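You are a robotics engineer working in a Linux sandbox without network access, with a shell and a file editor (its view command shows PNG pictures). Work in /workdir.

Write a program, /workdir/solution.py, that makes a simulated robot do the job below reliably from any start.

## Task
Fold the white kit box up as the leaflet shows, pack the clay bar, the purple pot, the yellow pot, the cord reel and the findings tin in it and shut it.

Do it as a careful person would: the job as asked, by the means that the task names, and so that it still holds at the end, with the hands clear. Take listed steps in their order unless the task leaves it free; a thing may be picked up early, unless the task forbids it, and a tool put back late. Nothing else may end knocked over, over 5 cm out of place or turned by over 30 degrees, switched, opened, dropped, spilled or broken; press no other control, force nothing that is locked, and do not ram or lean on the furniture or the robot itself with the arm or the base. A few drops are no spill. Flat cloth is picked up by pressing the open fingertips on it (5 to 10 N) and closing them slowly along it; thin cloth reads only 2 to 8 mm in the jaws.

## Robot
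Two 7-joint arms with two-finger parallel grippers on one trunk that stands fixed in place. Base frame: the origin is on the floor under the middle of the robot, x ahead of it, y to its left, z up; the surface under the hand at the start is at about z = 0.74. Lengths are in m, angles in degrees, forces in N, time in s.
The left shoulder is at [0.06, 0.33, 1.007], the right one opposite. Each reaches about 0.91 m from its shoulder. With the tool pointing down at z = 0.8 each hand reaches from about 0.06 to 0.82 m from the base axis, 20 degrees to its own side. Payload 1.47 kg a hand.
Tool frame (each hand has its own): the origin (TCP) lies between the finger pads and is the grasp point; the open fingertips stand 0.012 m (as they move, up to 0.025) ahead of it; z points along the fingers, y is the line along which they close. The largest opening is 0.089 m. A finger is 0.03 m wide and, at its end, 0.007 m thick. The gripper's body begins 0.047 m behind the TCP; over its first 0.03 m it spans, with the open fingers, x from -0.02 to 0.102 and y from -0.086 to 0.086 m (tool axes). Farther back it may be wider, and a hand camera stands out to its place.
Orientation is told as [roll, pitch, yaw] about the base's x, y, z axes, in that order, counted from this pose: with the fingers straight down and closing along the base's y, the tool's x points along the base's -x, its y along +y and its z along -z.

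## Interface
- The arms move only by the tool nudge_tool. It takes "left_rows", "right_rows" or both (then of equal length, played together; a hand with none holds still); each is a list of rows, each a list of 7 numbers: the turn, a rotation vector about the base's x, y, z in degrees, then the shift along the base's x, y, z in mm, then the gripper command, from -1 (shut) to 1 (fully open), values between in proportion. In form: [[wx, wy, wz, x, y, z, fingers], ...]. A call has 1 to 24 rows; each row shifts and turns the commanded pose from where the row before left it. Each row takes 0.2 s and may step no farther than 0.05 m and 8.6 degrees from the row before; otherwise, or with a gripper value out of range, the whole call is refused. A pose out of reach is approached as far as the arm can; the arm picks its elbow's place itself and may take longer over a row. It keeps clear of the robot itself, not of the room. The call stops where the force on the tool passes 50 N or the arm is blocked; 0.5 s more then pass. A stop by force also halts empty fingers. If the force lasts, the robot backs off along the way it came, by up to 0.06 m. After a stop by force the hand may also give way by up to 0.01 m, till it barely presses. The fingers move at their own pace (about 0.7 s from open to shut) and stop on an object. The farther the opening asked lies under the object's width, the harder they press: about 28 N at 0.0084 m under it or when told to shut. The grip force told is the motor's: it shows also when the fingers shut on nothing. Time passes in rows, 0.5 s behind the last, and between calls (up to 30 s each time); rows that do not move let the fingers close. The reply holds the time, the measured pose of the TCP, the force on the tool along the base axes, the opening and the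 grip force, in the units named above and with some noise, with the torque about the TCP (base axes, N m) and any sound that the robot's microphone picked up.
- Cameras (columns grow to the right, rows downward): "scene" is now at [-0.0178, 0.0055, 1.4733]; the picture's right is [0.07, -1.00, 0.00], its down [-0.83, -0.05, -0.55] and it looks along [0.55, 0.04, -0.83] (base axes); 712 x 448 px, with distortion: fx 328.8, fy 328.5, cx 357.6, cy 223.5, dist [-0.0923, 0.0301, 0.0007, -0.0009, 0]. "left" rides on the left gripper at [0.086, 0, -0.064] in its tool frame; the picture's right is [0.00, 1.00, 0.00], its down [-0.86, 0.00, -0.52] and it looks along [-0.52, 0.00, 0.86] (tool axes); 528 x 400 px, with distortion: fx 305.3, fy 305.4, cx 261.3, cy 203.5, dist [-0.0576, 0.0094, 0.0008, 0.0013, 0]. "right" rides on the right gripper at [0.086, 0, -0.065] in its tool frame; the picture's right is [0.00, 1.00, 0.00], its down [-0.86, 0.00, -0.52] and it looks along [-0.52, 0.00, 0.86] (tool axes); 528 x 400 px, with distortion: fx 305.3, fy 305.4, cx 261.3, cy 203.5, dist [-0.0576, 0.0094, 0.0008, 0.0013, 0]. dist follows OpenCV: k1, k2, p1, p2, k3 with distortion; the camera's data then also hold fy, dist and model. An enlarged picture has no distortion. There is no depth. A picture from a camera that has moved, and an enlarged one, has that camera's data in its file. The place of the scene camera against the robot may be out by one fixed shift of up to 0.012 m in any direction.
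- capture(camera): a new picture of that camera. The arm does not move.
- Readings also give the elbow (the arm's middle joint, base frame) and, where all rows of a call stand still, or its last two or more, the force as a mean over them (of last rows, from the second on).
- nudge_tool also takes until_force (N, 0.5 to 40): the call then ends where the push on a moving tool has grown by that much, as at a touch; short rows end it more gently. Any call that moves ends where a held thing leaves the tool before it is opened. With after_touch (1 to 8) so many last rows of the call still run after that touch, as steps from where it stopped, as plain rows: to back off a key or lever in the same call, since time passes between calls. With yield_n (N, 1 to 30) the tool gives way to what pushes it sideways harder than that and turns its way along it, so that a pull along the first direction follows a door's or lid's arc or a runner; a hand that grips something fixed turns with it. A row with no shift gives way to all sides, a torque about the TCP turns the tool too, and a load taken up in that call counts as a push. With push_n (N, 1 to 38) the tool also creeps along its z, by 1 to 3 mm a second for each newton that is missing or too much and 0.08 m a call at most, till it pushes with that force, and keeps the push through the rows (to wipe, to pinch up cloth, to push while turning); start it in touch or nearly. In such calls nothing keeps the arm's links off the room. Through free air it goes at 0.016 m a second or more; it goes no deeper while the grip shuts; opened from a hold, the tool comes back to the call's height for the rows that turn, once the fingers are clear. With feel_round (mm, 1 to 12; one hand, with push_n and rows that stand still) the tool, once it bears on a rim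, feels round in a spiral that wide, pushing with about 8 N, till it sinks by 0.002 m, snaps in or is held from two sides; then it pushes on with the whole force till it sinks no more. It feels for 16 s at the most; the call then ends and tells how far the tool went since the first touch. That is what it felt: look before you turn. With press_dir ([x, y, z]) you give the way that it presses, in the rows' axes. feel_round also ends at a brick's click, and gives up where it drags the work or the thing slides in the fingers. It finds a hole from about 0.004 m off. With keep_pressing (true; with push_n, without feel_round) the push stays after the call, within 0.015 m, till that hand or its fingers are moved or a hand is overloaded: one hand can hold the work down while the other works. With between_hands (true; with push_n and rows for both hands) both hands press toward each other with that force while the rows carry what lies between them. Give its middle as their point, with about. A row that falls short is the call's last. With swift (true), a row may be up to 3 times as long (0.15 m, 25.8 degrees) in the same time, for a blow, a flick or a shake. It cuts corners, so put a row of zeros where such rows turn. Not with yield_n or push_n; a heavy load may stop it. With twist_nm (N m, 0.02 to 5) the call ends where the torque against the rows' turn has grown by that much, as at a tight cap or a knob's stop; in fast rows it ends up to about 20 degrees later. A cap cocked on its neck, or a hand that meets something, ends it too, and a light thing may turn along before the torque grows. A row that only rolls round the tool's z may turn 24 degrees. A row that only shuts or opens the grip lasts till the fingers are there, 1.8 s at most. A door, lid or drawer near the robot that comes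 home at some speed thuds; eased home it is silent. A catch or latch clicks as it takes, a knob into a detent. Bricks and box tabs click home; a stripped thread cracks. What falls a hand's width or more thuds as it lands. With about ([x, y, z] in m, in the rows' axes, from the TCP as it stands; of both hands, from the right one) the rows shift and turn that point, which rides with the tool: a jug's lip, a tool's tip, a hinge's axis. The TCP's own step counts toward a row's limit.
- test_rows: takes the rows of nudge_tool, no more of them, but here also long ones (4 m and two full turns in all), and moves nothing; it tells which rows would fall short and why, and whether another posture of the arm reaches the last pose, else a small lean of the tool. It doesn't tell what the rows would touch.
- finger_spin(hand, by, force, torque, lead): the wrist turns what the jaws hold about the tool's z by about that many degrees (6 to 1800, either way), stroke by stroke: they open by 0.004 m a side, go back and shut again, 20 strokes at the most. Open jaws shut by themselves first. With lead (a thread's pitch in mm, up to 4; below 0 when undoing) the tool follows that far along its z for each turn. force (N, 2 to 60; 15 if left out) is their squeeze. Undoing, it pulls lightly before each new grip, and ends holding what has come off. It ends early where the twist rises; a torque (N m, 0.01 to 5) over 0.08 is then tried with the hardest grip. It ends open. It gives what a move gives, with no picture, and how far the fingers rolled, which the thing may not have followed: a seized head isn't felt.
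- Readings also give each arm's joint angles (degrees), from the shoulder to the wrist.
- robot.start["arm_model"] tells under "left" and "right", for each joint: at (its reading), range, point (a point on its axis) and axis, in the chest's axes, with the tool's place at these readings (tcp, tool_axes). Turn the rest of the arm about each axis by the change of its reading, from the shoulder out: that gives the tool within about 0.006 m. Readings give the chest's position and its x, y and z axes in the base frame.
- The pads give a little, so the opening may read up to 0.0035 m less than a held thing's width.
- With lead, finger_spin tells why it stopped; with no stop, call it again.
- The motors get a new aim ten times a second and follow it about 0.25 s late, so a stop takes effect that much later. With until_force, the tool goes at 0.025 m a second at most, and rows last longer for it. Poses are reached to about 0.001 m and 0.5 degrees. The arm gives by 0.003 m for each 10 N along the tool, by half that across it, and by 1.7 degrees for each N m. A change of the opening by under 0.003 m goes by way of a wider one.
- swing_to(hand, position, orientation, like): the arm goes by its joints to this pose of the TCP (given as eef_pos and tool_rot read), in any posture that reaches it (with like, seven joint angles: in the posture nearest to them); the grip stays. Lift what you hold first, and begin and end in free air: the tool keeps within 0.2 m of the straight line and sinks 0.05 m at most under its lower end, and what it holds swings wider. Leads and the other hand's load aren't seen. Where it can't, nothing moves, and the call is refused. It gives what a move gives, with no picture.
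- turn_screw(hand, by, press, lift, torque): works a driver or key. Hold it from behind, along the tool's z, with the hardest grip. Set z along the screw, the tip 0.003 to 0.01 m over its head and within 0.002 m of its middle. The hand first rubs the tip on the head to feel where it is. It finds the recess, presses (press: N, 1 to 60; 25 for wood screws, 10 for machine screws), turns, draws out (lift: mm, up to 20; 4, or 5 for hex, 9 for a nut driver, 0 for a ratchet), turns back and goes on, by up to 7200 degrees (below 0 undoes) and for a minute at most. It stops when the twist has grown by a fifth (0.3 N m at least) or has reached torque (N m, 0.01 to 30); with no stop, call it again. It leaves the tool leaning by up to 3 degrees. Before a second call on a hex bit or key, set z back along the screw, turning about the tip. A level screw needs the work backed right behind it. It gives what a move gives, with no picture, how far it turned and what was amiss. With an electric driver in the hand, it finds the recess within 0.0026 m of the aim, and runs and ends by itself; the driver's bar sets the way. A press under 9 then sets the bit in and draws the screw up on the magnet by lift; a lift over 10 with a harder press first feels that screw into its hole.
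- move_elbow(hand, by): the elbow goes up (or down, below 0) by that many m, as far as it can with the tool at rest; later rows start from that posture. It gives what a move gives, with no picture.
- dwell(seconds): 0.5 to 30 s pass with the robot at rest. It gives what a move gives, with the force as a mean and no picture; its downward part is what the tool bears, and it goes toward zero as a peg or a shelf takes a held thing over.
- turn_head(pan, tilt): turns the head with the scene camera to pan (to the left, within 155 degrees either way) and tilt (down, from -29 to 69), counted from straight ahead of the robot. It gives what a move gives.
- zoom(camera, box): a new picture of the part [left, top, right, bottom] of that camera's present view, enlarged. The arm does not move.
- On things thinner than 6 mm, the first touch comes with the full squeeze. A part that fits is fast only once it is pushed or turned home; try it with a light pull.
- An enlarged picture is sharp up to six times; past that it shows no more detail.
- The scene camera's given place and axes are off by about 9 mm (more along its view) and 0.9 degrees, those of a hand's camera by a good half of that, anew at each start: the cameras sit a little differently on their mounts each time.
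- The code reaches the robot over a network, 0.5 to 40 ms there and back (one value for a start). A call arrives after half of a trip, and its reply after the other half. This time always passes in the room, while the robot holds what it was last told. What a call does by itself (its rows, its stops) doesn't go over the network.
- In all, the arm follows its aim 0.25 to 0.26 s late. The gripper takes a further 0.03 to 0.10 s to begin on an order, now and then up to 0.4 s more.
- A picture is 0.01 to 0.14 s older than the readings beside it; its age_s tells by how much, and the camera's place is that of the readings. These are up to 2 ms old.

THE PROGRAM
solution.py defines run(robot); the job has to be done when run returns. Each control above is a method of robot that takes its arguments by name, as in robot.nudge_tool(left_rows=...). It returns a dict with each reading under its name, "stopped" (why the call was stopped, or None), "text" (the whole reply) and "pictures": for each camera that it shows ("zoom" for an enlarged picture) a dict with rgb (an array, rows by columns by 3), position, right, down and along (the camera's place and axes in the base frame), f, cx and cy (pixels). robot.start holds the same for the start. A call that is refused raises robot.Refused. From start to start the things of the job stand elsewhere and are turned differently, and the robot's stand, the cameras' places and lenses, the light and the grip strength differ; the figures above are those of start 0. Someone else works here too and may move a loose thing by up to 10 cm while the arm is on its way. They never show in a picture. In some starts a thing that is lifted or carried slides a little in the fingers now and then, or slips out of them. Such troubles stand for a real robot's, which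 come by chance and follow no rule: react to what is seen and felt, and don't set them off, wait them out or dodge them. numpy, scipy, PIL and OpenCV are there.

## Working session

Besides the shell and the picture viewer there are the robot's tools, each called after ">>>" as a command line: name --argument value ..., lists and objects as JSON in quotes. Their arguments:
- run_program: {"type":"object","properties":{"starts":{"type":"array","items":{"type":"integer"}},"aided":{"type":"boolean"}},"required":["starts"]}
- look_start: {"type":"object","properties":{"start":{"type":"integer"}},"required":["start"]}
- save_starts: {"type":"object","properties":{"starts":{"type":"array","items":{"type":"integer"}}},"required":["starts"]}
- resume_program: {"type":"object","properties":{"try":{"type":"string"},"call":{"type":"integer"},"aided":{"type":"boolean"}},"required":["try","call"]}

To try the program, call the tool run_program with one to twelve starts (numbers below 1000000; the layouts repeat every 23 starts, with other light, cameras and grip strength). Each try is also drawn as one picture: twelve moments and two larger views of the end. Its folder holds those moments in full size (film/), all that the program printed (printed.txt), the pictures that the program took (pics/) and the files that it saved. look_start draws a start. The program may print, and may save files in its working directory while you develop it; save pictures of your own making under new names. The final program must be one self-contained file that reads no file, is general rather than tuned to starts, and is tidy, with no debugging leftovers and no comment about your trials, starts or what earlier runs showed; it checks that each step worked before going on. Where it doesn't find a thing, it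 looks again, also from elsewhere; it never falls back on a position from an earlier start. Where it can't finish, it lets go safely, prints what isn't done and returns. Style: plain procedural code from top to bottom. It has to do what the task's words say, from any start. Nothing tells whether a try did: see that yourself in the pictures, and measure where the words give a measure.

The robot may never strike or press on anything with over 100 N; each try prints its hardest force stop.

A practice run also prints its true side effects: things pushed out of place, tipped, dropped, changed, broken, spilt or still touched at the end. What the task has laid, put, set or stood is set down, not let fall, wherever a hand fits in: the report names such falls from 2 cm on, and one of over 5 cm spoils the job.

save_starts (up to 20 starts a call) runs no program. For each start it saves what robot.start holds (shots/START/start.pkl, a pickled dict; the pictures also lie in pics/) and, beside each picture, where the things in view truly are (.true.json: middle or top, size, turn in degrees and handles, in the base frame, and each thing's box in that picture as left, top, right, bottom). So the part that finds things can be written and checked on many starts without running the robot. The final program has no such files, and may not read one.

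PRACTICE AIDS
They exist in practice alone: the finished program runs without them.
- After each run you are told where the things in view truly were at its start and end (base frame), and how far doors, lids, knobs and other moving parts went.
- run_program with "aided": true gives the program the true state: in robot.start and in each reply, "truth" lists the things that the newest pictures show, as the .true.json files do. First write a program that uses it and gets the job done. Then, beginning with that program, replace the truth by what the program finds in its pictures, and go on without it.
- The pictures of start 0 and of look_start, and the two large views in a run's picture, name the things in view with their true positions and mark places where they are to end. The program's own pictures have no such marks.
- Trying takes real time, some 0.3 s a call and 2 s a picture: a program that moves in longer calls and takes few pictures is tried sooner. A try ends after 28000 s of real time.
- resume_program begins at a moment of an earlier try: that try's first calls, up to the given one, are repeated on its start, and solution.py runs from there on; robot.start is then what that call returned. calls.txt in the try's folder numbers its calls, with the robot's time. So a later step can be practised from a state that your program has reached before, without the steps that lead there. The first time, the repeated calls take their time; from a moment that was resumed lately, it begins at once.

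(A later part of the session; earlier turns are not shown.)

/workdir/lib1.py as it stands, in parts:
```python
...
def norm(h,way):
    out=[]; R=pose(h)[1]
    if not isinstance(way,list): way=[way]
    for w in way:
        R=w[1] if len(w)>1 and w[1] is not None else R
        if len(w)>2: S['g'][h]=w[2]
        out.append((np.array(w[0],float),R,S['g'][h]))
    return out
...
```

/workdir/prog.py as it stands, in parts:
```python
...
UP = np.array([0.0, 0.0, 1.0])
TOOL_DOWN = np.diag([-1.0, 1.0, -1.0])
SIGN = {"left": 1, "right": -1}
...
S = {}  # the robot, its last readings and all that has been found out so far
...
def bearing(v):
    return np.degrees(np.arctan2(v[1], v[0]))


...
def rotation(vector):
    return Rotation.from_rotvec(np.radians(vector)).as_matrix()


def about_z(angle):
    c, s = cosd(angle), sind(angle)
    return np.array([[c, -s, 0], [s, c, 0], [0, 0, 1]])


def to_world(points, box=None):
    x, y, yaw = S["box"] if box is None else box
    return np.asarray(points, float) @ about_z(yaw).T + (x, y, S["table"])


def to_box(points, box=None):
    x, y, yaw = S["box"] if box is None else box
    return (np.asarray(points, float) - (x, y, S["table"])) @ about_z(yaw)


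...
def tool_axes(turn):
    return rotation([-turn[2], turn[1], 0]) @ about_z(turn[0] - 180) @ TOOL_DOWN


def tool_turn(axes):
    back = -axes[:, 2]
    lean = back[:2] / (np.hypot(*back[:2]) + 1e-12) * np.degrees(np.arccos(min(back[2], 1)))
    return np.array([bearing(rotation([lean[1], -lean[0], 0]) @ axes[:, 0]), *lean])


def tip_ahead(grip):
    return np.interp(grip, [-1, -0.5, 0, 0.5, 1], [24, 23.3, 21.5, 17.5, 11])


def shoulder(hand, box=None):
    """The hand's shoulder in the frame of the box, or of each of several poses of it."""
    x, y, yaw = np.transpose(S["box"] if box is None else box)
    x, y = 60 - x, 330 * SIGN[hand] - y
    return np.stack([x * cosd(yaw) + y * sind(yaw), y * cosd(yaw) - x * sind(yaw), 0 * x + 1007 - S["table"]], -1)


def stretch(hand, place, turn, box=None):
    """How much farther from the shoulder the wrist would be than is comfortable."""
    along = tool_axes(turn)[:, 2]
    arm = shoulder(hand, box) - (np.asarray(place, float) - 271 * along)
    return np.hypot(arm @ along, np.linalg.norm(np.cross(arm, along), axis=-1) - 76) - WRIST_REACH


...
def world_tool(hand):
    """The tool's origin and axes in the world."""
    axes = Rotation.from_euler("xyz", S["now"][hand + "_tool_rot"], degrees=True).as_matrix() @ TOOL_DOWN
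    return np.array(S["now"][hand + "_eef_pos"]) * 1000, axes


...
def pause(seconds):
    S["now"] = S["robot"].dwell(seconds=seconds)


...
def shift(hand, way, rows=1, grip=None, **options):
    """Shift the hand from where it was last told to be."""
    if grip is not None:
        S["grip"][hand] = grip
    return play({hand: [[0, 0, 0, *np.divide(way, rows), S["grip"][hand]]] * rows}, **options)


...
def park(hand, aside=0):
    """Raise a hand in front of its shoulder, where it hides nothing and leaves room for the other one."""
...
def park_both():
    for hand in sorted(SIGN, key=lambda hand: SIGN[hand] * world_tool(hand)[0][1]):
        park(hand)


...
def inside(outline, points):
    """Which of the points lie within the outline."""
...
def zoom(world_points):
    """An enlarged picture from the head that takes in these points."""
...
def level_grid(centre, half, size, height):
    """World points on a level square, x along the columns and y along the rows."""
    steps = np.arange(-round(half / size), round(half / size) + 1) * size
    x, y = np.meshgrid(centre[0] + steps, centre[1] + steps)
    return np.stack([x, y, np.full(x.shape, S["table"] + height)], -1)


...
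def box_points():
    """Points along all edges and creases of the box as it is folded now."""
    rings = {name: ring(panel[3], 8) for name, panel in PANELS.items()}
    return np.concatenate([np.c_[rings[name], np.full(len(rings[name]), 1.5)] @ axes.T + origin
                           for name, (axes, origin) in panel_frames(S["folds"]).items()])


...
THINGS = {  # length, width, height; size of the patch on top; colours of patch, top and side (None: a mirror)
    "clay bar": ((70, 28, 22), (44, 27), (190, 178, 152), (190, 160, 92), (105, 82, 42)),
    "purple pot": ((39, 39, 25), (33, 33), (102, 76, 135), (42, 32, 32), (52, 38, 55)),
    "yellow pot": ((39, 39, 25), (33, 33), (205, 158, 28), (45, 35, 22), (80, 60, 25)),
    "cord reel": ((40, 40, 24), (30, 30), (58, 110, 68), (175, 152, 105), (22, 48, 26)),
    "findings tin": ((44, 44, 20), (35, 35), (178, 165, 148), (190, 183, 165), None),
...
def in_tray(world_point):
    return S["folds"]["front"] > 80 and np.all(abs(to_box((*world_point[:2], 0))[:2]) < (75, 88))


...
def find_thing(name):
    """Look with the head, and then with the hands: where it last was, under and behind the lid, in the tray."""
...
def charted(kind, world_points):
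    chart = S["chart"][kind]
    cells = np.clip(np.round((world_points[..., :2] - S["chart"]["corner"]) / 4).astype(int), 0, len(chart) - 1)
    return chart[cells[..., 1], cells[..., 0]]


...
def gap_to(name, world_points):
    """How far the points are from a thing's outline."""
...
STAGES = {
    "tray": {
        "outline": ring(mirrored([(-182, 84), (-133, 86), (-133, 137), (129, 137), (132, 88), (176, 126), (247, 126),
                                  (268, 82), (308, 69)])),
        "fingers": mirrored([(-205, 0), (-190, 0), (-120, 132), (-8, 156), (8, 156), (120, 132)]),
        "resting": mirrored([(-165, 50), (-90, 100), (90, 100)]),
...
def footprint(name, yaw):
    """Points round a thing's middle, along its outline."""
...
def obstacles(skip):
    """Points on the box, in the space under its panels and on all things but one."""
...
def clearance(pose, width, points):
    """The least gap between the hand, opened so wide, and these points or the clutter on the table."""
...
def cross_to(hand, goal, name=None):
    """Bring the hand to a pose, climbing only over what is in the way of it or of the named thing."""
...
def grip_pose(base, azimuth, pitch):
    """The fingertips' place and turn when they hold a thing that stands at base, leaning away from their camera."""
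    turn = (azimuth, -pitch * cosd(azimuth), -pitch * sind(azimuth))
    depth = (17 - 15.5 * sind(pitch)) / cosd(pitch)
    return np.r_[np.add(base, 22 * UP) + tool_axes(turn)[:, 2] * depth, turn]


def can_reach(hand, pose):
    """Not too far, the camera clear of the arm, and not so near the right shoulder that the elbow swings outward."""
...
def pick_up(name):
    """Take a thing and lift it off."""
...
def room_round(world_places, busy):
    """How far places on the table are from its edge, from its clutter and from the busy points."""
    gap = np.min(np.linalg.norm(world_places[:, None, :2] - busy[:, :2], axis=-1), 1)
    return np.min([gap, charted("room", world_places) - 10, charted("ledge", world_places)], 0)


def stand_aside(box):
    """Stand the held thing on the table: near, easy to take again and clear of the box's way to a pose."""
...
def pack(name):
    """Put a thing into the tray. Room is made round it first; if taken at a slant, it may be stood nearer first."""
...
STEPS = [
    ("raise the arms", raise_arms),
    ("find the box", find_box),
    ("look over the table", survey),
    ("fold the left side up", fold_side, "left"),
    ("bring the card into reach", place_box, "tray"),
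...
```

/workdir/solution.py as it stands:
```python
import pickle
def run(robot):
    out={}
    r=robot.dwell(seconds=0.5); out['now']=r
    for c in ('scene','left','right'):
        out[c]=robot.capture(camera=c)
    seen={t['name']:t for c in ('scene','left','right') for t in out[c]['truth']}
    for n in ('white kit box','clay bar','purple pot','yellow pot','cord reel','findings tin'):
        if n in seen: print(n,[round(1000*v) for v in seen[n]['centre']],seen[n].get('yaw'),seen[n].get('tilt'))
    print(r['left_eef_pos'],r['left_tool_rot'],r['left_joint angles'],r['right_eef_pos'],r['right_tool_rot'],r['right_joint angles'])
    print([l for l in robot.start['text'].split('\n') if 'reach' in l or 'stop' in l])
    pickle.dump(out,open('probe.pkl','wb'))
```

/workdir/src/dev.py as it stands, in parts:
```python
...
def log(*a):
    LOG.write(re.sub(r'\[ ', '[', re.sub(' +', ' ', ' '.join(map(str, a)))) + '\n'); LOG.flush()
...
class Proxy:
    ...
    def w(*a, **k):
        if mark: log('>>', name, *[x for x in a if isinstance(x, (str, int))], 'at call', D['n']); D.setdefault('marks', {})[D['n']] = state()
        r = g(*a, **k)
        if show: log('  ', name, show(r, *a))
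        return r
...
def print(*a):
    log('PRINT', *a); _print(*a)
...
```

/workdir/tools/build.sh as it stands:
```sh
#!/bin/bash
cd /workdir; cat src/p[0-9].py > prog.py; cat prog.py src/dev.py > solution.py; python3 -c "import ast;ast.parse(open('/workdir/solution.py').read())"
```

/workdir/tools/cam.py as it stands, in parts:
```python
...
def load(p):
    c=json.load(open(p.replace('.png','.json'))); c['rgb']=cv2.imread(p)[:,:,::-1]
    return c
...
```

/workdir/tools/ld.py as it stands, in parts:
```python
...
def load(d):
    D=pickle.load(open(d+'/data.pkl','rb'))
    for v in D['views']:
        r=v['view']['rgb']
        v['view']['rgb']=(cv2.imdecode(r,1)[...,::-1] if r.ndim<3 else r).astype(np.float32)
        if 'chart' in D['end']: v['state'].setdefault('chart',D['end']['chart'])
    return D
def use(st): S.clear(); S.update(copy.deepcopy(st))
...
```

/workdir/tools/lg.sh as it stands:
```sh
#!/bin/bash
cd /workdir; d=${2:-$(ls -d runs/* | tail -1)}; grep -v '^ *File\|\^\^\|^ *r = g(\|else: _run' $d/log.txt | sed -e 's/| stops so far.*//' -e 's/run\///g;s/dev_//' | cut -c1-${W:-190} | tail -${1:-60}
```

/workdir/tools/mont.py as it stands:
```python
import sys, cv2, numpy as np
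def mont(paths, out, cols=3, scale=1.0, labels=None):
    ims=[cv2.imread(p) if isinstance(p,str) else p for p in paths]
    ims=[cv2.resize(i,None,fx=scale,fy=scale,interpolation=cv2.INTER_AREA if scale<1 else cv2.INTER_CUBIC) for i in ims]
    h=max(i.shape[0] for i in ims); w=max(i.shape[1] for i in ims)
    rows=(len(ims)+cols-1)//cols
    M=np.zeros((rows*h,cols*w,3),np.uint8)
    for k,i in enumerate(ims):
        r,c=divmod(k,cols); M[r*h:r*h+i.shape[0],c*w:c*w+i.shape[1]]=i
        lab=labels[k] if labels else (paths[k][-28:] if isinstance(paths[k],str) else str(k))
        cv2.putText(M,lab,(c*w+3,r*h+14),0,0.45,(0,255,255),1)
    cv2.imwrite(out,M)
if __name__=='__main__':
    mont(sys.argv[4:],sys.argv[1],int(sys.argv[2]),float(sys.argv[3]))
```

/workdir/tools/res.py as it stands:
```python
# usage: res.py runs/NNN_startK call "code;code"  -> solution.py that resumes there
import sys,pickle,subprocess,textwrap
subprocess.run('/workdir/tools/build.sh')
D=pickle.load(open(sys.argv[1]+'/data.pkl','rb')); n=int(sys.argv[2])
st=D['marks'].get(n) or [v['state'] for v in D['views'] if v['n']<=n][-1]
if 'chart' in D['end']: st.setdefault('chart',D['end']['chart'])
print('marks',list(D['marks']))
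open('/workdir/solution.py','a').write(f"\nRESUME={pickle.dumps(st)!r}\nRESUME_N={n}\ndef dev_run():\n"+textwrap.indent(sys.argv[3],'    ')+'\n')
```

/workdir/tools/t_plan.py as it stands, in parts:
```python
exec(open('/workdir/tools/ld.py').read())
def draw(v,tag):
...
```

>>> resume_program --try "092_start54" --call 87 --aided true

```text
start 54: the program ran to its end; ended at 161 s after 4 calls; force stops 0; side effects: kit box is still touched; picture: runs/094_start54/film.png
truly, at the start (base frame, m): white kit box middle [0.484, 0.058, 0.741], turned -89.0 degrees; clay bar middle [0.76, -0.179, 0.751], turned -42.0 degrees; white kit box inside top [0.486, 0.058, 0.743], turned -89.0 degrees; purple pot middle [0.897, -0.194, 0.752], turned 153.0 degrees; yellow pot middle [0.806, -0.083, 0.752], turned 65.0 degrees; cord reel middle [0.612, -0.116, 0.752], turned -59.0 degrees; findings tin middle [0.444, -0.199, 0.75], turned -49.0 degrees; leaflet middle [0.608, -0.355, 0.873], turned -179.0 degrees; white kit box left side middle [0.482, 0.172, 0.741], turned to 0.0 degrees (shut 90.0, open 0.0); white kit box back wall middle [0.585, 0.06, 0.741], turned to -0.0 degrees (shut 90.0, open 0.0); white kit box left back ear middle [0.583, 0.173, 0.741], turned to 0.0 degrees (shut 90.0, open 0.0); white kit box front wall middle [0.383, 0.057, 0.741], turned to -0.0 degrees (shut 90.0, open 0.0); white kit box left front ear middle [0.38, 0.17, 0.741], turned to -0.0 degrees (shut 90.0, open 0.0); white kit box right side middle [0.485, -0.055, 0.741], turned to 0.0 degrees (shut 90.0, open 0.0); white kit box wall top middle [0.355, 0.057, 0.741], turned to -0.0 degrees (shut 90.0, open 0.0); white kit box lid middle [0.681, 0.061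, 0.741], turned to 0.0 degrees (shut 90.0, open 0.0)
truly, at the end (base frame, m): white kit box middle [0.487, 0.059, 0.741], turned -89.0 degrees; clay bar middle [0.76, -0.179, 0.751], turned -42.0 degrees; white kit box inside top [0.488, 0.059, 0.743], turned -89.0 degrees; purple pot middle [0.897, -0.194, 0.752], turned 153.0 degrees; yellow pot middle [0.806, -0.083, 0.752], turned 65.0 degrees; findings tin middle [0.444, -0.199, 0.75], turned -49.0 degrees; white kit box left side middle [0.485, 0.155, 0.765], turned to 74.5 degrees (shut 90.0, open 0.0); white kit box right side middle [0.489, -0.054, 0.742], turned to 0.0 degrees (shut 90.0, open 0.0); white kit box right front ear middle [0.386, -0.056, 0.742], turned to 0.0 degrees (shut 90.0, open 0.0); white kit box left front ear middle [0.383, 0.153, 0.765], turned to 0.0 degrees (shut 90.0, open 0.0); white kit box front wall middle [0.385, 0.057, 0.742], turned to 0.0 degrees (shut 90.0, open 0.0); white kit box wall top middle [0.357, 0.057, 0.742], turned to -0.0 degrees (shut 90.0, open 0.0); white kit box inner wall middle [0.33, 0.056, 0.742], turned to -0.0 degrees (shut 90.0, open 0.0); white kit box right back ear middle [0.589, -0.052, 0.742], turned to 0.0 degrees (shut 90.0, open 0.0); white kit box back wall middle [0.588, 0.061, 0.741], turned to 0.0 degrees (shut 90.0, open 0.0); white kit box lid middle [0.684, 0.063, 0.742], turned to -0.0 degrees (shut 90.0, open 0.0)
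truly, parts that move: white kit box left side turns from 90 (shut) to 0 (open) degrees: 0 at the start, 0 to 127.1 on the way, 74.5 at the end; white kit box back wall turns from 90 (shut) to 0 (open) degrees: -0 at the start, -0 to -0 on the way, 0 at the end; white kit box left back ear turns from 90 (shut) to 0 (open) degrees: 0 at the start, 0 to 0 on the way, 0 at the end; white kit box front wall turns from 90 (shut) to 0 (open) degrees: -0 at the start, -0 to -0 on the way, 0 at the end; white kit box left front ear turns from 90 (shut) to 0 (open) degrees: -0 at the start, -0 to -0 on the way, 0 at the end; white kit box right side turns from 90 (shut) to 0 (open) degrees: 0 at the start, 0 to 0 on the way, 0 at the end; white kit box wall top turns from 90 (shut) to 0 (open) degrees: -0 at the start, -0 to -0 on the way, -0 at the end; white kit box lid turns from 90 (shut) to 0 (open) degrees: 0 at the start, 0 to 0 on the way, -0 at the end
white kit box [487, 59, 741] -89.0 0
clay bar [760, -179, 751] -42.0 0
purple pot [897, -194, 752] 153.0 0
yellow pot [806, -83, 752] 65.0 0
cord reel [612, -116, 752] -59.0 0
findings tin [444, -199, 750] -49.0 0
[0.4419, 0.1133, 0.7669] [0.1, 0.2, -178.9] [9.8, 16.5, 19.0, 135.3, -10.8, 29.3, 38.5] [0.4439, -0.089, 0.7645] [-0.3, -0.2, -179.7] [16.7, 18.5, 14.8, 132.2, -8.6, 30.2, 37.8]
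["stopped in row 7 (right hand): the force on the tool changed by as much as was asked; the commanded pose now lies on the row's line, as far along as the tool got"]
```

>>> resume_program --try "092_start54" --call 111 --aided true

```text
start 54: the program ran to its end; ended at 211 s after 4 calls; force stops 2, the hardest at 50 N; side effects: kit box is still touched; kit cord is still touched; picture: runs/095_start54/film.png
truly, at the start (base frame, m): white kit box middle [0.484, 0.058, 0.741], turned -89.0 degrees; clay bar middle [0.76, -0.179, 0.751], turned -42.0 degrees; white kit box inside top [0.486, 0.058, 0.743], turned -89.0 degrees; purple pot middle [0.897, -0.194, 0.752], turned 153.0 degrees; yellow pot middle [0.806, -0.083, 0.752], turned 65.0 degrees; cord reel middle [0.612, -0.116, 0.752], turned -59.0 degrees; findings tin middle [0.444, -0.199, 0.75], turned -49.0 degrees; leaflet middle [0.608, -0.355, 0.873], turned -179.0 degrees; white kit box left side middle [0.482, 0.172, 0.741], turned to 0.0 degrees (shut 90.0, open 0.0); white kit box back wall middle [0.585, 0.06, 0.741], turned to -0.0 degrees (shut 90.0, open 0.0); white kit box left back ear middle [0.583, 0.173, 0.741], turned to 0.0 degrees (shut 90.0, open 0.0); white kit box front wall middle [0.383, 0.057, 0.741], turned to -0.0 degrees (shut 90.0, open 0.0); white kit box left front ear middle [0.38, 0.17, 0.741], turned to -0.0 degrees (shut 90.0, open 0.0); white kit box right side middle [0.485, -0.055, 0.741], turned to 0.0 degrees (shut 90.0, open 0.0); white kit box wall top middle [0.355, 0.057, 0.741], turned to -0.0 degrees (shut 90.0, open 0.0); white kit box lid middle [0.681, 0.061, 0.741], turned to 0.0 degrees (shut 90.0, open 0.0)
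truly, at the end (base frame, m): white kit box middle [0.493, 0.079, 0.741], turned -91.0 degrees; white kit box inside top [0.494, 0.079, 0.743], turned -91.0 degrees; purple pot middle [0.897, -0.194, 0.752], turned 153.0 degrees; yellow pot middle [0.806, -0.083, 0.752], turned 65.0 degrees; cord reel middle [0.609, -0.114, 0.752], turned -58.0 degrees; findings tin middle [0.444, -0.199, 0.75], turned -49.0 degrees; white kit box left side middle [0.494, 0.175, 0.765], turned to 74.1 degrees (shut 90.0, open 0.0); white kit box right back ear middle [0.592, -0.035, 0.744], turned to 0.2 degrees (shut 90.0, open 0.0); white kit box front wall middle [0.391, 0.081, 0.742], turned to 0.1 degrees (shut 90.0, open 0.0); white kit box left front ear middle [0.391, 0.177, 0.765], turned to 0.0 degrees (shut 90.0, open 0.0); white kit box left back ear middle [0.595, 0.174, 0.765], turned to 0.0 degrees (shut 90.0, open 0.0); white kit box back wall middle [0.594, 0.078, 0.741], turned to -0.0 degrees (shut 90.0, open 0.0); white kit box wall top middle [0.363, 0.081, 0.742], turned to -0.0 degrees (shut 90.0, open 0.0); white kit box right lid wing middle [0.692, -0.026, 0.742], turned to 0.0 degrees (shut 90.0, open 0.0); white kit box right side middle [0.491, -0.034, 0.744], turned to 5.3 degrees (shut 90.0, open 0.0); white kit box inner wall middle [0.336, 0.082, 0.742], turned to -0.0 degrees (shut 90.0, open 0.0)
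truly, parts that move: white kit box left side turns from 90 (shut) to 0 (open) degrees: 0 at the start, 0 to 74.5 on the way, 74.1 at the end; white kit box back wall turns from 90 (shut) to 0 (open) degrees: -0 at the start, -0 to 0.1 on the way, -0 at the end; white kit box left back ear turns from 90 (shut) to 0 (open) degrees: 0 at the start, 0 to 0 on the way, 0 at the end; white kit box front wall turns from 90 (shut) to 0 (open) degrees: -0 at the start, -0 to 0.1 on the way, 0.1 at the end; white kit box left front ear turns from 90 (shut) to 0 (open) degrees: -0 at the start, -0 to -0 on the way, 0 at the end; white kit box right side turns from 90 (shut) to 0 (open) degrees: 0 at the start, 0 to 5.4 on the way, 5.3 at the end; white kit box wall top turns from 90 (shut) to 0 (open) degrees: -0 at the start, -0 to -0 on the way, -0 at the end; white kit box lid turns from 90 (shut) to 0 (open) degrees: 0 at the start, -0.1 to 0 on the way, 0 at the end
white kit box [493, 79, 741] -91.0 0
purple pot [897, -194, 752] 153.0 0
yellow pot [806, -83, 752] 65.0 0
cord reel [609, -114, 752] -58.0 0
findings tin [444, -199, 750] -49.0 0
[0.4922, 0.124, 0.7674] [0.0, 0.3, -178.8] [10.1, 21.8, 15.1, 126.6, -10.6, 32.5, 34.2] [0.6167, -0.1345, 0.7882] [-13.9, -0.5, 179.2] [11.3, 34.2, 4.8, 102.2, 16.4, 41.6, 4.0]
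['stops so far: 2, the hardest at 50 N']
```

```bash
cd /workdir; grep '>> pack' runs/093_start137/log.txt runs/093_start66/log.txt runs/093_start54/log.txt; sed -n '376,384p' runs/092_start137/calls.txt | tr '\n' ';'; python3 tools/res.py runs/093_start137 $(grep '>> pack findings' runs/093_start137/log.txt | awk '{print $NF}') "once(pack,'findings tin'); log(S['now']['text'][:900]); log(S['now']['left_joint angles'])" >/dev/null
```

```text
runs/093_start137/log.txt:>> pack clay bar at call 312
runs/093_start137/log.txt:>> pack purple pot at call 334
runs/093_start137/log.txt:>> pack yellow pot at call 354
runs/093_start137/log.txt:>> pack cord reel at call 374
runs/093_start137/log.txt:>> pack findings tin at call 394
runs/093_start66/log.txt:>> pack clay bar at call 298
runs/093_start66/log.txt:>> pack purple pot at call 319
runs/093_start66/log.txt:>> pack yellow pot at call 338
runs/093_start66/log.txt:>> pack cord reel at call 367
runs/093_start66/log.txt:>> pack findings tin at call 389
runs/093_start54/log.txt:>> pack clay bar at call 314
runs/093_start54/log.txt:>> pack purple pot at call 337
runs/093_start54/log.txt:>> pack yellow pot at call 371
runs/093_start54/log.txt:>> pack cord reel at call 392
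runs/093_start54/log.txt:>> pack findings tin at call 414
376 799.8 s nudge_tool;377 803.5 s nudge_tool;378 803.5 s zoom;379 807.0 s zoom;380 810.5 s zoom;381 816.5 s nudge_tool;382 822.4 s nudge_tool;383 823.5 s nudge_tool;384 824.5 s dwell;
```

>>> resume_program --try "092_start137" --call 378 --aided true

```text
start 137: the program ran to its end; ended at 775 s after 3 calls; force stops 5, the hardest at 60 N; side effects: none; picture: runs/096_start137/film.png
truly, at the start (base frame, m): white kit box middle [0.534, -0.288, 0.741], turned -80.0 degrees; clay bar middle [0.487, -0.502, 0.751], turned 112.0 degrees; white kit box inside top [0.535, -0.288, 0.743], turned -80.0 degrees; purple pot middle [0.569, -0.508, 0.752], turned -101.0 degrees; yellow pot middle [0.737, -0.496, 0.752], turned -105.0 degrees; cord reel middle [0.408, -0.516, 0.752], turned -180.0 degrees; findings tin middle [0.308, -0.424, 0.75], turned 94.0 degrees; white kit box left side middle [0.514, -0.176, 0.741], turned to 0.0 degrees (shut 90.0, open 0.0); white kit box left front ear middle [0.413, -0.193, 0.741], turned to -0.0 degrees (shut 90.0, open 0.0); leaflet middle [0.542, -0.665, 0.873], turned -179.0 degrees; white kit box right front ear middle [0.452, -0.417, 0.741], turned to -0.0 degrees (shut 90.0, open 0.0); white kit box left back ear middle [0.614, -0.159, 0.741], turned to 0.0 degrees (shut 90.0, open 0.0); white kit box right side middle [0.553, -0.4, 0.741], turned to 0.0 degrees (shut 90.0, open 0.0); white kit box inner wall middle [0.379, -0.314, 0.741], turned to 0.0 degrees (shut 90.0, open 0.0); white kit box wall top middle [0.406, -0.31, 0.741], turned to -0.0 degrees (shut 90.0, open 0.0); white kit box front wall middle [0.434, -0.305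, 0.741], turned to -0.0 degrees (shut 90.0, open 0.0)
truly, at the end (base frame, m): white kit box middle [0.539, -0.165, 0.742], turned -56.0 degrees; clay bar middle [0.461, -0.237, 0.754], turned 110.0 degrees; white kit box inside top [0.54, -0.164, 0.743], turned -56.0 degrees; purple pot middle [0.413, -0.213, 0.757], turned -78.0 degrees; yellow pot middle [0.439, -0.282, 0.759], turned -79.0 degrees; cord reel middle [0.37, -0.233, 0.763], turned -143.0 degrees; findings tin middle [0.284, -0.433, 0.75], turned 124.0 degrees; white kit box right front ear middle [0.517, -0.316, 0.742], turned to 1.1 degrees (shut 90.0, open 0.0); white kit box right side middle [0.602, -0.259, 0.742], turned to 0.0 degrees (shut 90.0, open 0.0); white kit box front wall middle [0.455, -0.222, 0.741], turned to 0.2 degrees (shut 90.0, open 0.0); white kit box wall top middle [0.432, -0.237, 0.742], turned to 5.6 degrees (shut 90.0, open 0.0); white kit box inner wall middle [0.409, -0.252, 0.746], turned to 3.8 degrees (shut 90.0, open 0.0); white kit box left front ear middle [0.413, -0.147, 0.773], turned to 44.1 degrees (shut 90.0, open 0.0); white kit box right back ear middle [0.686, -0.203, 0.743], turned to 1.1 degrees (shut 90.0, open 0.0); white kit box left side middle [0.482, -0.08, 0.763], turned to 58.0 degrees (shut 90.0, open 0.0); white kit box back wall middle [0.623, -0.109, 0.742], turned to -0.3 degrees (shut 90.0, open 0.0)
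truly, parts that move: white kit box left side turns from 90 (shut) to 0 (open) degrees: 0 at the start, 0 to 123 on the way, 58 at the end; white kit box left front ear turns from 90 (shut) to 0 (open) degrees: -0 at the start, -0 to 88.2 on the way, 44.1 at the end; white kit box right front ear turns from 90 (shut) to 0 (open) degrees: -0 at the start, -0.3 to 1.2 on the way, 1.1 at the end; white kit box left back ear turns from 90 (shut) to 0 (open) degrees: 0 at the start, 0 to 0 on the way, 0 at the end; white kit box right side turns from 90 (shut) to 0 (open) degrees: 0 at the start, -0.1 to 0.2 on the way, 0 at the end; white kit box inner wall turns from 90 (shut) to 0 (open) degrees: 0 at the start, 0 to 22.4 on the way, 3.8 at the end; white kit box wall top turns from 90 (shut) to 0 (open) degrees: -0 at the start, -0.1 to 38.5 on the way, 5.6 at the end; white kit box front wall turns from 90 (shut) to 0 (open) degrees: -0 at the start, -0 to 60.2 on the way, 0.2 at the end
```

```bash
cd /workdir; W=260 tools/lg.sh 60; grep -A32 '>> pack findings' runs/093_start137/log.txt | cut -c1-170
```

```text
395 [775] park/cross_to/move: L[304.1 472.9 338.6] f[-0.3 0.1 0.1] WT6 IW4 LF44 LS58 off[147 34 15 0] <clay[461 -237 754 0] b[50 -9]> <purple[413 -213 757 6] b[13 29]> <yellow[439 -282 759 9] b[15 -44]> <cord[370 -233 763 9] b[-35 24]> <findings[284 -433 750 0
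 fit_box 0.10 err[-122.5 -79.4 -15.9]
 search_box 0.30 [518.6 -184.8 45.9]
 fit_box 0.15 err[-25.2 -22.4 11.2]
 fit_box 0.22 err[-25.9 -34.9 2.9]
 fit_box 0.20 err[-39.6 -43.8 -0.2]
 fit_box 0.19 err[-3.4 -19.5 0.2]
TROUBLE the box was lost from sight
time_s: 775.0
left_eef_pos: [0.5447, 0.3012, 1.1028]
left_tool_rot: [0.2, -0.1, -179.9]
left_contact_force: [-0.3, 0.0, 0.1]
left_wrist_torque: [-0.01, -0.01, 0.02]
left_width: 0.0
left_grip_force: 0.0
left_joint angles: [0.4, 2.0, 3.0, 92.2, 0.1, 85.9, 3.4]
left_elbow: [0.1242, 0.3277, 1.2974]
right_eef_pos: [0.5448, -0.2959, 1.0978]
right_tool_rot: [-0.2, 0.1, 180.0]
right_contact_force: [-0.1, 0.0, 0.0]
right_wrist_torque: [0.02, -0.01, -0.01]
right_width: 0.0487
right_grip_force: 0.0
right_joint angles: [1.6, 1.8, 2.3, 93.4, 0.1, 84.6, 4.0]
right_elbow: [0.1238, -0.3242, 1.2972]
left joints allow a turn about the tool's z of: [170.0, -170.0]
chest position: [-0.0, 0.0001, 1.0073]
chest axes: [[1.0, 0.0, 0.0], [0.0, 1.0, 0.0], [0.0, 0.0, 1.0]]
head pan, tilt: [-34.7, 52.1]
stops so far: 5, the hardest at 60 N
[0.4, 2.0, 3.0, 92.2, 0.1, 85.9, 3.4]
END real 5 elbow -324.2
FINAL RF1 RS0 FW0 WT6 IW4 LF44 RB1 LS58 BW-0
>> pack findings tin at call 394
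395 [768] park_both/park/right_the_elbow: L[302.9 475.7 341.8] f[0.4 -0. 0.3] 
 fit_box 0.96 err[-0.4 -0.8 -0. ]
 spot clay bar 0.84
 spot clay bar 0.83
 see_thing clay bar err[-0.2 -0. -0.2]
 spot purple pot 0.80
 spot purple pot 0.78
 see_thing purple pot err[0.4 0.4 0. ]
 spot yellow pot 0.94
 spot yellow pot 0.92
 see_thing yellow pot err[0.6 0.1 0. ]
 spot cord reel 0.77
 spot cord reel 0.76
 see_thing cord reel err[-0.1 -0.3 0. ]
 spot findings tin 0.87
 spot findings tin 0.84
 see_thing findings tin err[1.1 -0.7 0. ]
 plan_grip findings tin gap18 ('left', 264, 24, 44)
 plan_grip findings tin gap18 ('left', 264, 24, 44)
398 [774] park/cross_to/move: R[32.4 -329.2 339.7] f[0.6 0.2 0.2] w49 ELBOW-370 J[-16.7, 12.2, -8.4] 
399 [779] pick_up/cross_to/move: L[-136.8 -117.2 77.3] f[0.3 -0.1 0. ] w60 
400 [780] pick_up/cross_to/move: L[-155.4 -142.3 63.9] f[0.2 0.2 -0.5] w60 
401 [781] pack/pick_up/pause: 
 spot findings tin 0.72
 spot findings tin 0.73
 see_thing findings tin err[1.5 0.1 0. ]
403 [782] pack/pick_up/move: L[-154.5 -139.9 43.7] f[-0.2 -0.3 -0.1] w60 
404 [785] pack/pick_up/shift: L[-153.8 -139.6 12.1] f[0.3 0.2 -0.4] w60 
405 [786] pack/pick_up/shift: L[-153.9 -140.8 9.4] f[-0.3 0.4 0.2] w43 
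406 [787] pack/pick_up/shift: L[-154.2 -140.9 28.7] f[0.1 0.3 0. ] w43 <findings[310 -424 769 0] b[-153 -137]> 
407 [792] set_down/cross_to/move: L[-53.6 -29.1 73.4] f[0.9 -0. -0.4] w43 <findings[365 -291 814 2] b[-58 -29]> 
408 [793] set_down/cross_to/move: L[-35.4 -37.2 48.4] f[-0.1 0.6 -0.4] w43 <findings[385 -293 789 0] b[-40 -37]> 
```

```bash
cd /workdir; nproc; ls -la runs/*/data.pkl | awk '$5>3000000{print $NF}' | sed 's/runs\///;s/\/data.pkl//' | tr '\n' ' '; ls shots | head -3; python3 - <<'E'
import pickle,glob
f=sorted(glob.glob('/workdir/shots/*/start.pkl'))[0]
s=pickle.load(open(f,'rb'))
print(s['arm_model']['left'])
E
ls tools; cat src/p8.py
```

```text
2
045_start1 045_start14 045_start17 046_start1 046_start9 050_start17 059_start1 060_start1 061_start1 062_start1 063_start1 064_start12 065_start1 065_start11 065_start22 066_start1 072_start1 075_start12 075_start17 075_start7 078_start12 078_start17 078_start7 079_start12 079_start20 079_start7 081_start27 081_start30 081_start43 082_start32 082_start41 082_start45 082_start50 084_start31 084_start34 084_start44 084_start68 084_start73 085_start23 085_start24 085_start25 085_start26 085_start91 086_start114 086_start28 086_start29 086_start33 086_start36 087_start38 087_start39 087_start42 087_start53 093_start137 093_start54 093_start66 0
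1
10
{'at': [35.81, -8.25, -7.41, 116.48, -1.13, 71.71, -151.17], 'range': [[-175.0, 175.0], [-116.0, 118.0], [-175.0, 175.0], [-3.0, 181.0], [-175.0, 175.0], [-95.0, 178.0], [-175.0, 175.0]], 'point': [[0.06, 0.33, 0.0], [0.06, 0.33, 0.0], [0.0259, 0.3546, 0.29], [0.0717, 0.3299, 0.2974], [0.3786, 0.1628, 0.2635], [0.3786, 0.1628, 0.2635], [0.4452, 0.1261, 0.1665]], 'axis': [[0.0, 0.0, -1.0], [0.5851, 0.8109, 0.0], [0.1164, -0.084, -0.9897], [0.4767, 0.8789, -0.0185], [-0.8318, 0.4578, 0.3139], [0.4822, 0.8761, 0.0002], [-0.0001, -0.0001, 1.0]], 'slides': [False, False, False, False, False, False, False], 'tcp': [0.4452, 0.1261, 0.0167], 'tool_axes': [[-1.0, 0.0, -0.0001], [0.0, 1.0, 0.0001], [0.0001, 0.0001, -1.0]]}
build.sh
cam.py
ed.py
ends.py
last.sh
lay.py
lay2.py
ld.py
lg.sh
mklook.py
mkset.py
mont.py
res.py
side.py
sm.sh
t_a.py
t_b.py
t_cal.py
t_cal2.py
t_cal3.py
t_items.py
t_look.py
t_p7.py
t_p7b.py
t_p7c.py
t_p7d.py
t_p7e.py
t_plan.py
t_score.py
t_search.py
t_tin.py


# ---------------------------------------------------------------- shutting the lid

def swing_lid():
    """With one hand against the front wall, swing the lid over with the other until its flap hangs over that wall."""
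    travel("left", (-108, 0, 38), (180, -25, 15), height=110)
    move("left", (-90, 0, 38), step=5)
    S["box"] = S["box"] + (*world_way((tip("left")[0] + 92.7, 0, 0))[:2], 0)
    start = min(S["folds"]["back"], 45) - 5
    behind = [(89.6 + 191 * cosd(a), 0, 191 * sind(a) - 22) for a in np.linspace(start, 90, 7)]
    travel("right", np.add(behind[0], (18, 0, 0)), (90, 0, -10), height=210)
    over = []
    for a in range(100, 161, 10):
        reach = np.interp(a, (130, 160), (120, 100))
        over.append((76.6 + reach * cosd(a) + 1.5 * sind(a) + np.interp(a, (100, 120), (11, 6)), 0,
                     50.7 + reach * sind(a) - 1.5 * cosd(a)))
    S["folds"].update(back=50, lid=45)
    move("right", *behind, step=12)
    if move("right", *over, step=10, until_force=15):
        raise RuntimeError("the lid is caught on a wall")
    shift("left", (-12, 0, 0))
    move("right", (5, 0, 83), (22, 0, 73.5, 90, 15, -10), step=8)


def tuck_flap():
    """Bend the flap in behind the front wall, lower the lid with it and press the lid down."""
    move("left", (-108, 0, 63, 180, -12, 15), (-88, 0, 63), step=8)
    shift("left", (13, 0, 0), 5)
    play({"left": [[0, 0, 0, -0.5, 0, -1.3, -1]] * 5, "right": [[0, 0, 0, -0.2, 0, -2, -1]] * 5})
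    shift("left", (-28, 0, 10), 2)
    shift("right", (0, 0, 0), 12, push_n=12, press_dir=-UP)
    if tip("right")[2] > 62:
        raise RuntimeError("the flap does not go in")


def lid_gap():
    """How wide a dark band the head sees behind the rim: the flap of a lid that is ajar, or else the open tray."""
    view = look()
    strip = np.stack(np.meshgrid(np.arange(-76, -30), np.arange(-72, 73, 4), 53), -1)[:, :, 0]
    shade = np.median(sample(view["rgb"][..., 2], project(view, to_world(strip))), 0)
    return np.sum(shade[11:] < 0.75 * shade[:11].max())


def shut_lid():
    """Swing the lid over unless it is nearly shut, and press it home until its creases have set."""
    if S["panel"] != "lid":
        count_packed()
        for name in set(THINGS) - set(S["packed"]):
            pack(name)
    work_on("lid")
    if S["folds"]["lid"] < 70:
        swing_lid()
        tuck_flap()
        S["folds"].update(back=88, lid=92)
    else:
        travel("right", (30, 0, 75), (90, 0, -10), height=110)
        shift("right", (0, 0, 0), 12, push_n=14, press_dir=-UP)
    pause(25)
    shift("right", (0, 0, 15), 3)
    shift("right", (20, 0, 120), 6)
    stand_by("right")
    stand_by("left")
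    gap = lid_gap()
    if gap > 24:
        S["folds"].update(back=50, lid=45)
    if gap > 2:
        raise RuntimeError("the lid does not stay down")
```

```bash
cd /workdir; cat > tools/mkstates.py <<'E'
import pickle,glob,re
out={}
for d in sorted(glob.glob('/workdir/runs/0[89]*_start*')):
    try: D=pickle.load(open(d+'/data.pkl','rb')); L=open(d+'/log.txt').read()
    except Exception: continue
    m=re.search(r'>> pack clay bar at call (\d+)',L)
    if not m or 'chart' not in D['end'] or '>> raise_arms' not in L: continue
    marks={}
    for name,n in re.findall(r'>> (.*) at call (\d+)',L):
        if int(n) in D['marks'] and name not in marks:
            st=D['marks'][int(n)]; st['chart']=D['end']['chart']; marks[name]=st
    if 'open' not in D['end']['chart']: continue
    out[d.split('/')[-1]]=marks
pickle.dump(out,open('/workdir/states.pkl','wb'))
print([(k,int(k.split('start')[1])%23) for k in out])
E
python3 tools/mkstates.py; ls -la states.pkl; grep -h 'has moved' runs/0[6-9]*/log.txt | sort | uniq -c
cat > tools/fake.py <<'E'
# kinematic stand-in for the robot: no physics, vision replaced by the stand-in's own places
import os
os.environ['OMP_NUM_THREADS']=os.environ['OPENBLAS_NUM_THREADS']='1'
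exec(open('/workdir/tools/ld.py').read())
cv2.setNumThreads(1)
STATES=pickle.load(open('/workdir/states.pkl','rb'))
F={}
class Fake:
    class Refused(Exception): pass
    def __init__(s):
        R=about_z(180)@TOOL_DOWN
        s.p={h:np.array([545,300*SIGN[h],1104.]) for h in SIGN}; s.R={h:R.copy() for h in SIGN}; s.w={h:0. for h in SIGN}; s.held=None; s.path=[]; s.n=0
    def reply(s,stopped=None):
        r={'stopped':stopped,'text':''}
        for h in SIGN:
            r[h+'_eef_pos']=(s.p[h]/1000).tolist(); r[h+'_tool_rot']=Rotation.from_matrix(s.R[h]@TOOL_DOWN).as_euler('xyz',degrees=True).tolist()
            r[h+'_width']=s.w[h]/1000; r[h+'_joint angles']=[0]*7; r[h+'_grip_force']=20 if s.held and s.held[1]==h else 0; r[h+'_contact_force']=[0,0,0]; r[h+'_elbow']=[.12,.33*SIGN[h],1.3]
        return r
    def dwell(s,**k): return s.reply()
    def swing_to(s,**k): return s.reply()
    def tip(s,h): return s.p[h]+s.R[h][:,2]*tip_ahead(s.w[h]/44.5-1)
    def nudge_tool(s,until_force=None,push_n=None,**k):
        s.n+=1
        for h in SIGN:
            for row in k.get(h+'_rows',[]):
                s.p[h]=s.p[h]+row[3:6]; s.R[h]=rotation(row[:3])@s.R[h]; w=44.5*(row[6]+1); t=s.tip(h); z=t[2]-S['table']
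                s.path.append((s.n,h,s.p[h].copy(),s.R[h].copy()))
                if F.get('disturb') and not s.held and np.linalg.norm(np.r_[F['true'][F['disturb'][0]][:2],752]-t)<130:
                    F['true'][F['disturb'][0]]=F['disturb'][1]; F['disturb']=None
                if s.held and s.held[1]==h:
                    n,_,span,rel,Rrel=s.held; c=s.p[h]+s.R[h]@rel; F['true'][n]=np.r_[c[:2],bearing((s.R[h]@Rrel)[:,0])]
                    if w>span: s.held=None; s.w[h]=w; F['events'].append(f'set {n} {c[:2].round()} b{to_box(c)[:2].round()}')
                    elif until_force and c[2]<S['table']+3*in_tray(c): return s.reply('as much as was asked')
                    continue
                for n,pl in F['true'].items():
                    d=np.linalg.norm(pl[:2]-t[:2]); L,W,H=THINGS[n][0]
                    span=W if L==W or abs(s.R[h][:2,1]@about_z(pl[2])[:2,0])<.7 else L
                    if d<22 and z<25 and w<span<s.w[h]:
                        s.held=(n,h,span,s.R[h].T@(np.r_[pl[:2],S['table']+3*in_tray(pl)]-s.p[h]),s.R[h].T@about_z(pl[2])); w=span-1
                        F['events'].append(f'pick {n} {h} {tool_turn(s.R[h]).round()}')
                    elif d<15 and s.w[h]<1 and z<H+5:
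                        if until_force: return s.reply('as much as was asked')
                        if push_n: F['true'][n]=pl+(*row[3:5],0); F['events']+=['draw '+n]*(F['events'][-1:]!=['draw '+n])
                s.w[h]=w
        return s.reply()
def look(): return None
def capture(c): return None
def see_thing(name,centre,reach,view=None,sure=.66):
    ok=np.abs(F['true'][name][:2]-centre[:2]).max()<=reach
    if ok: S['things'][name]=F['true'][name].copy()
    return ok
def see_from_head(name): S['things'][name]=F['true'][name].copy(); return True
def slide_box(goal):
    for n in F['true']:
        if in_tray(F['true'][n]): F['true'][n]=np.r_[to_world(to_box((*F['true'][n][:2],0)),goal)[:2],F['true'][n][2]+goal[2]-S['box'][2]]
    S['box']=goal.copy(); F['events'].append('slide')
_print=print
def print(*a): F['events'].append(' '.join(map(str,a)))
def setup(run,mark='pack clay bar'):
    use(STATES[run][mark]); S['robot']=Fake(); S['now']=S['robot'].reply(); S['grip']={'left':-1,'right':-1}
    F.update(true=copy.deepcopy(S['things']),events=[],disturb=None)
def random_place(name,rng):
    card=to_world(box_points())
    for _ in range(200):
        p=F['true'][name]+np.r_[rng.uniform(40,100)*about_z(rng.uniform(0,360))[:2,0],rng.uniform(-40,40)]
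        out=footprint(name,p[2])+(*p[:2],0)
        if charted('ledge',out).min()<5 or charted('room',out).min()<4: continue
        if np.linalg.norm(out[:,None,:2]-card[:,:2],axis=-1).min()<6 or inside(STAGES['lid']['outline'].tolist(),to_box(np.r_[p[:2],0])[None])[0] and abs(to_box(np.r_[p[:2],0])[1])<90: continue
        if all(gap_to(o,out).min()>5 for o in S['things'] if o!=name): return p
E
cat > tools/t_137.py <<'E'
exec(open('/workdir/tools/fake.py').read())
setup('093_start137','pack findings tin'); S['box']=np.array([414,-255,20.])
for n,p in {'clay bar':(462,-237,110),'purple pot':(410,-217,0),'yellow pot':(435,-284,0),'cord reel':(368,-236,0),'findings tin':(284,-433,0)}.items(): F['true'][n]=np.array(p,float)
t=time.time()
try: pack('findings tin')
except RuntimeError as e: _print(e)
_print(*F['events'],time.time()-t,sep='\n')
E
python3 tools/t_137.py
```

```text
[('081_start27', 4), ('081_start30', 7), ('081_start43', 20), ('082_start32', 9), ('082_start41', 18), ('082_start45', 22), ('082_start50', 4), ('084_start31', 8), ('084_start34', 11), ('084_start44', 21), ('084_start68', 22), ('084_start73', 4), ('085_start23', 0), ('085_start24', 1), ('085_start25', 2), ('085_start26', 3), ('086_start114', 22), ('086_start28', 5), ('086_start29', 6), ('086_start33', 10), ('086_start36', 13), ('087_start38', 15), ('087_start39', 16), ('087_start42', 19), ('087_start53', 7), ('093_start137', 22), ('093_start54', 8), ('093_start66', 20)]
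-rw-r--r-- 1 agent agent 37115089 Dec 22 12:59 states.pkl
      6 PRINT Trouble in pack: the clay bar has moved
      3 PRINT Trouble in pack: the cord reel has moved
      2 PRINT Trouble in pack: the findings tin has moved
      1 PRINT Trouble in pack: the yellow pot has moved
      5 PRINT Trouble in place_box: the clay bar has moved
the findings tin does not go into the tray
pick findings tin left [-76.  -6.  23.]
set findings tin [ 314. -355.] b[-129.  -60.]
pick findings tin left [ -4. -24.   2.]
set findings tin [ 314. -355.] b[-129.  -60.]
pick findings tin left [ -4. -24.   2.]
set findings tin [ 314. -355.] b[-129.  -60.]
pick findings tin left [ -4. -24.   2.]
set findings tin [ 314. -355.] b[-129.  -60.]
pick findings tin left [ -4. -24.   2.]
set findings tin [ 314. -355.] b[-129.  -60.]
pick findings tin left [ -4. -24.   2.]
set findings tin [ 314. -355.] b[-129.  -60.]
pick findings tin left [ -4. -24.   2.]
set findings tin [ 314. -355.] b[-129.  -60.]
11.107593059539795
```

```bash
cd /workdir; tools/build.sh; cat >> solution.py <<'E'

def probe_reach():
    S['box']=np.zeros(3)
    for hand,cases in (('left',[(314,-355,-4,24),(284,-433,-76,24),(284,-433,-60,30),(300,-330,-70,0),(270,-255,-70,0),(270,-255,0,18),(270,-255,180,0),(300,-100,0,24),(300,-100,0,36),(300,100,0,24),(300,-255,0,30),(340,-355,0,24)]),):
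        for x,y,az,p in cases:
            pose=grip_pose((x,y,0),az,p); ax=tool_axes(pose[3:]); o,a=world_tool(hand)
            row=[*Rotation.from_matrix(ax@a.T).as_rotvec(degrees=True),*(to_world(pose[:3])-ax[:,2]*22-o),-1]
            r=S['robot'].test_rows(**{hand+'_rows':[[float(v) for v in row]]})
            log('TEST',x,y,az,p,'wrist',(pose[:3]-271*ax[:,2]).round(),round(float(stretch(hand,pose[:3],pose[3:]))),r['text'][:260].replace('\n',' '))
def topple(name):
    find_thing(name)
    if plan_grip(name)[4]>0:
        pick_up(name); stand_aside(S['box'])
    global plan_grip
    keep=plan_grip; w=list(plan_grip(name)); w[4]=-12
    plan_grip=lambda n: tuple(w)
    try: pick_up(name)
    finally: plan_grip=keep
    h=list(S['held']); h[2]=66; S['held']=tuple(h); hand=h[1]
    pts=obstacles(name); best=[]
    for x in range(400,900,30):
        for y in range(-330,100,30):
            pl=to_box((x,y,S['table']))
            if room_round(np.array([[x,y,0.]]),to_world(pts))[0]<55 or inside(STAGES['tray']['outline'].tolist(),pl[None])[0]: continue
            for az in range(0,360,30):
                pose=grip_pose(pl,az,66); pose[:3]=pl+22*UP+tool_axes(pose[3:])[:,2]*8
                if can_reach(hand,pose) and stretch(hand,pose[:3],pose[3:])<-30 and np.linalg.norm((pose[:3]-271*tool_axes(pose[3:])[:,2]-shoulder(hand))[:2])>380 and clearance(pose,60,pts)>8: best.append(pose)
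    pose=best[np.random.default_rng(len(name)).integers(len(best))]
    cross_to(hand,pose+(0,0,38,0,0,0),name); shift(hand,(0,0,-50),20,until_force=3); shift(hand,(0,0,0),grip=(h[3]+12)/44.5-1)
    S['held']=None; S['things'][name]=np.r_[to_world(pose[:3])[:2],0]; log('TOPPLED',name,'top toward',pose[3]+180+S['box'][2])
    shift(hand,(0,0,80),4); park(hand)
def shoot():
    park_both(); capture('scene')
    for name in THINGS:
        c=np.array(D['T'][name]['centre'])*1000
        zoom(level_grid(c,105,105,12).reshape(-1,3))
    for name in THINGS:
        c=to_box(np.array(D['T'][name]['centre'])*1000); S['grip']['right']=0.3
        for az,z in ((-50,60),(60,60),(0,160)):
            cross_to('right',(c[0],c[1],z,az-S['box'][2]+40,0,0)); pause(.5); capture('right')
    park('right')
STEPS[:]=[STEPS[0],('r',probe_reach)]+STEPS[1:3]+[('s',lambda:S.update(stage='tray'))]+[('t',topple,n) for n in ('cord reel','findings tin','yellow pot','purple pot')]+[('s',shoot)]
E
```

```text
(no output)
```

>>> run_program --starts '[55]' --aided true

```text
start 55: the program crashed; ended at 0 s after 0 calls; force stops 0; side effects: none; picture: runs/097_start55/film.png
truly, at the start (base frame, m): white kit box middle [0.583, 0.093, 0.741], turned -25.0 degrees; clay bar middle [0.729, -0.109, 0.751], turned 162.0 degrees; white kit box inside top [0.584, 0.094, 0.743], turned -25.0 degrees; purple pot middle [0.824, 0.213, 0.752], turned 65.0 degrees; yellow pot middle [0.782, 0.054, 0.752], turned 51.0 degrees; cord reel middle [0.581, -0.285, 0.752], turned 38.0 degrees; findings tin middle [0.608, -0.172, 0.75], turned 53.0 degrees; white kit box left side middle [0.48, 0.14, 0.741], turned to 0.0 degrees (shut 90.0, open 0.0); white kit box inner wall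 middle [0.517, -0.05, 0.741], turned to -0.0 degrees (shut 90.0, open 0.0); white kit box left back ear middle [0.522, 0.232, 0.741], turned to 0.0 degrees (shut 90.0, open 0.0); white kit box wall top middle [0.529, -0.025, 0.741], turned to -0.0 degrees (shut 90.0, open 0.0); white kit box left front ear middle [0.437, 0.047, 0.741], turned to -0.0 degrees (shut 90.0, open 0.0); white kit box front wall middle [0.541, 0.001, 0.741], turned to -0.0 degrees (shut 90.0, open 0.0); white kit box right front ear middle [0.643, -0.048, 0.741], turned to -0.0 degrees (shut 90.0, open 0.0); white kit box back wall middle [0.625, 0.184, 0.741], turned to -0.0 degrees (shut 90.0, open 0.0); white kit box left lid wing middle [0.573, 0.318, 0.741], turned to 0.0 degrees (shut 90.0, open 0.0)
truly, at the end (base frame, m): white kit box middle [0.583, 0.093, 0.741], turned -25.0 degrees; clay bar middle [0.729, -0.109, 0.751], turned 162.0 degrees; white kit box inside top [0.584, 0.094, 0.743], turned -25.0 degrees; purple pot middle [0.824, 0.213, 0.752], turned 65.0 degrees; yellow pot middle [0.782, 0.054, 0.752], turned 51.0 degrees; cord reel middle [0.581, -0.285, 0.752], turned 38.0 degrees; findings tin middle [0.608, -0.172, 0.75], turned 53.0 degrees; white kit box left side middle [0.48, 0.14, 0.741], turned to 0.0 degrees (shut 90.0, open 0.0); white kit box inner wall middle [0.517, -0.05, 0.741], turned to -0.0 degrees (shut 90.0, open 0.0); white kit box left back ear middle [0.522, 0.232, 0.741], turned to 0.0 degrees (shut 90.0, open 0.0); white kit box wall top middle [0.529, -0.025, 0.741], turned to -0.0 degrees (shut 90.0, open 0.0); white kit box left front ear middle [0.437, 0.047, 0.741], turned to -0.0 degrees (shut 90.0, open 0.0); white kit box front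 wall middle [0.541, 0.001, 0.741], turned to -0.0 degrees (shut 90.0, open 0.0); white kit box right front ear middle [0.643, -0.048, 0.741], turned to -0.0 degrees (shut 90.0, open 0.0); white kit box back wall middle [0.625, 0.184, 0.741], turned to -0.0 degrees (shut 90.0, open 0.0); white kit box left lid wing middle [0.573, 0.318, 0.741], turned to 0.0 degrees (shut 90.0, open 0.0)
truly, parts that move: white kit box left side turns from 90 (shut) to 0 (open) degrees: 0 at the start, 0 to 0 on the way, 0 at the end; white kit box inner wall turns from 90 (shut) to 0 (open) degrees: -0 at the start, -0 to -0 on the way, -0 at the end; white kit box left back ear turns from 90 (shut) to 0 (open) degrees: 0 at the start, 0 to 0 on the way, 0 at the end; white kit box wall top turns from 90 (shut) to 0 (open) degrees: -0 at the start, -0 to -0 on the way, -0 at the end; white kit box left front ear turns from 90 (shut) to 0 (open) degrees: -0 at the start, -0 to -0 on the way, -0 at the end; white kit box front wall turns from 90 (shut) to 0 (open) degrees: -0 at the start, -0 to -0 on the way, -0 at the end; white kit box right front ear turns from 90 (shut) to 0 (open) degrees: -0 at the start, -0 to -0 on the way, -0 at the end; white kit box back wall turns from 90 (shut) to 0 (open) degrees: -0 at the start, -0 to -0 on the way, -0 at the end
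Traceback (most recent call last):
  File "solution.py", line 1814
    global plan_grip
    ^^^^^^^^^^^^^^^^
SyntaxError: name 'plan_grip' is used prior to global declaration
```

```bash
cd /workdir; d=$(ls -d runs/* | tail -1); grep 'TEST\|TOPP\|PRINT\|>>' $d/log.txt | cut -c1-330; grep -o '<[a-z]*\[[^>]*>' $d/log.txt | tr '\n' ' ' | sed 's/ b\[[^]]*\]//g'
```

```text
grep: runs/097_start55/log.txt: No such file or directory
grep: runs/097_start55/log.txt: No such file or directory
```

```bash
cd /workdir; sed -i '/^    global plan_grip$/d; s/^def topple(name):$/def topple(name):\n    global plan_grip/' solution.py; python3 -m py_compile solution.py && sed -n '/^def probe_reach/,$p' solution.py > tools/topple_dev.py
```

```text
(no output)
```

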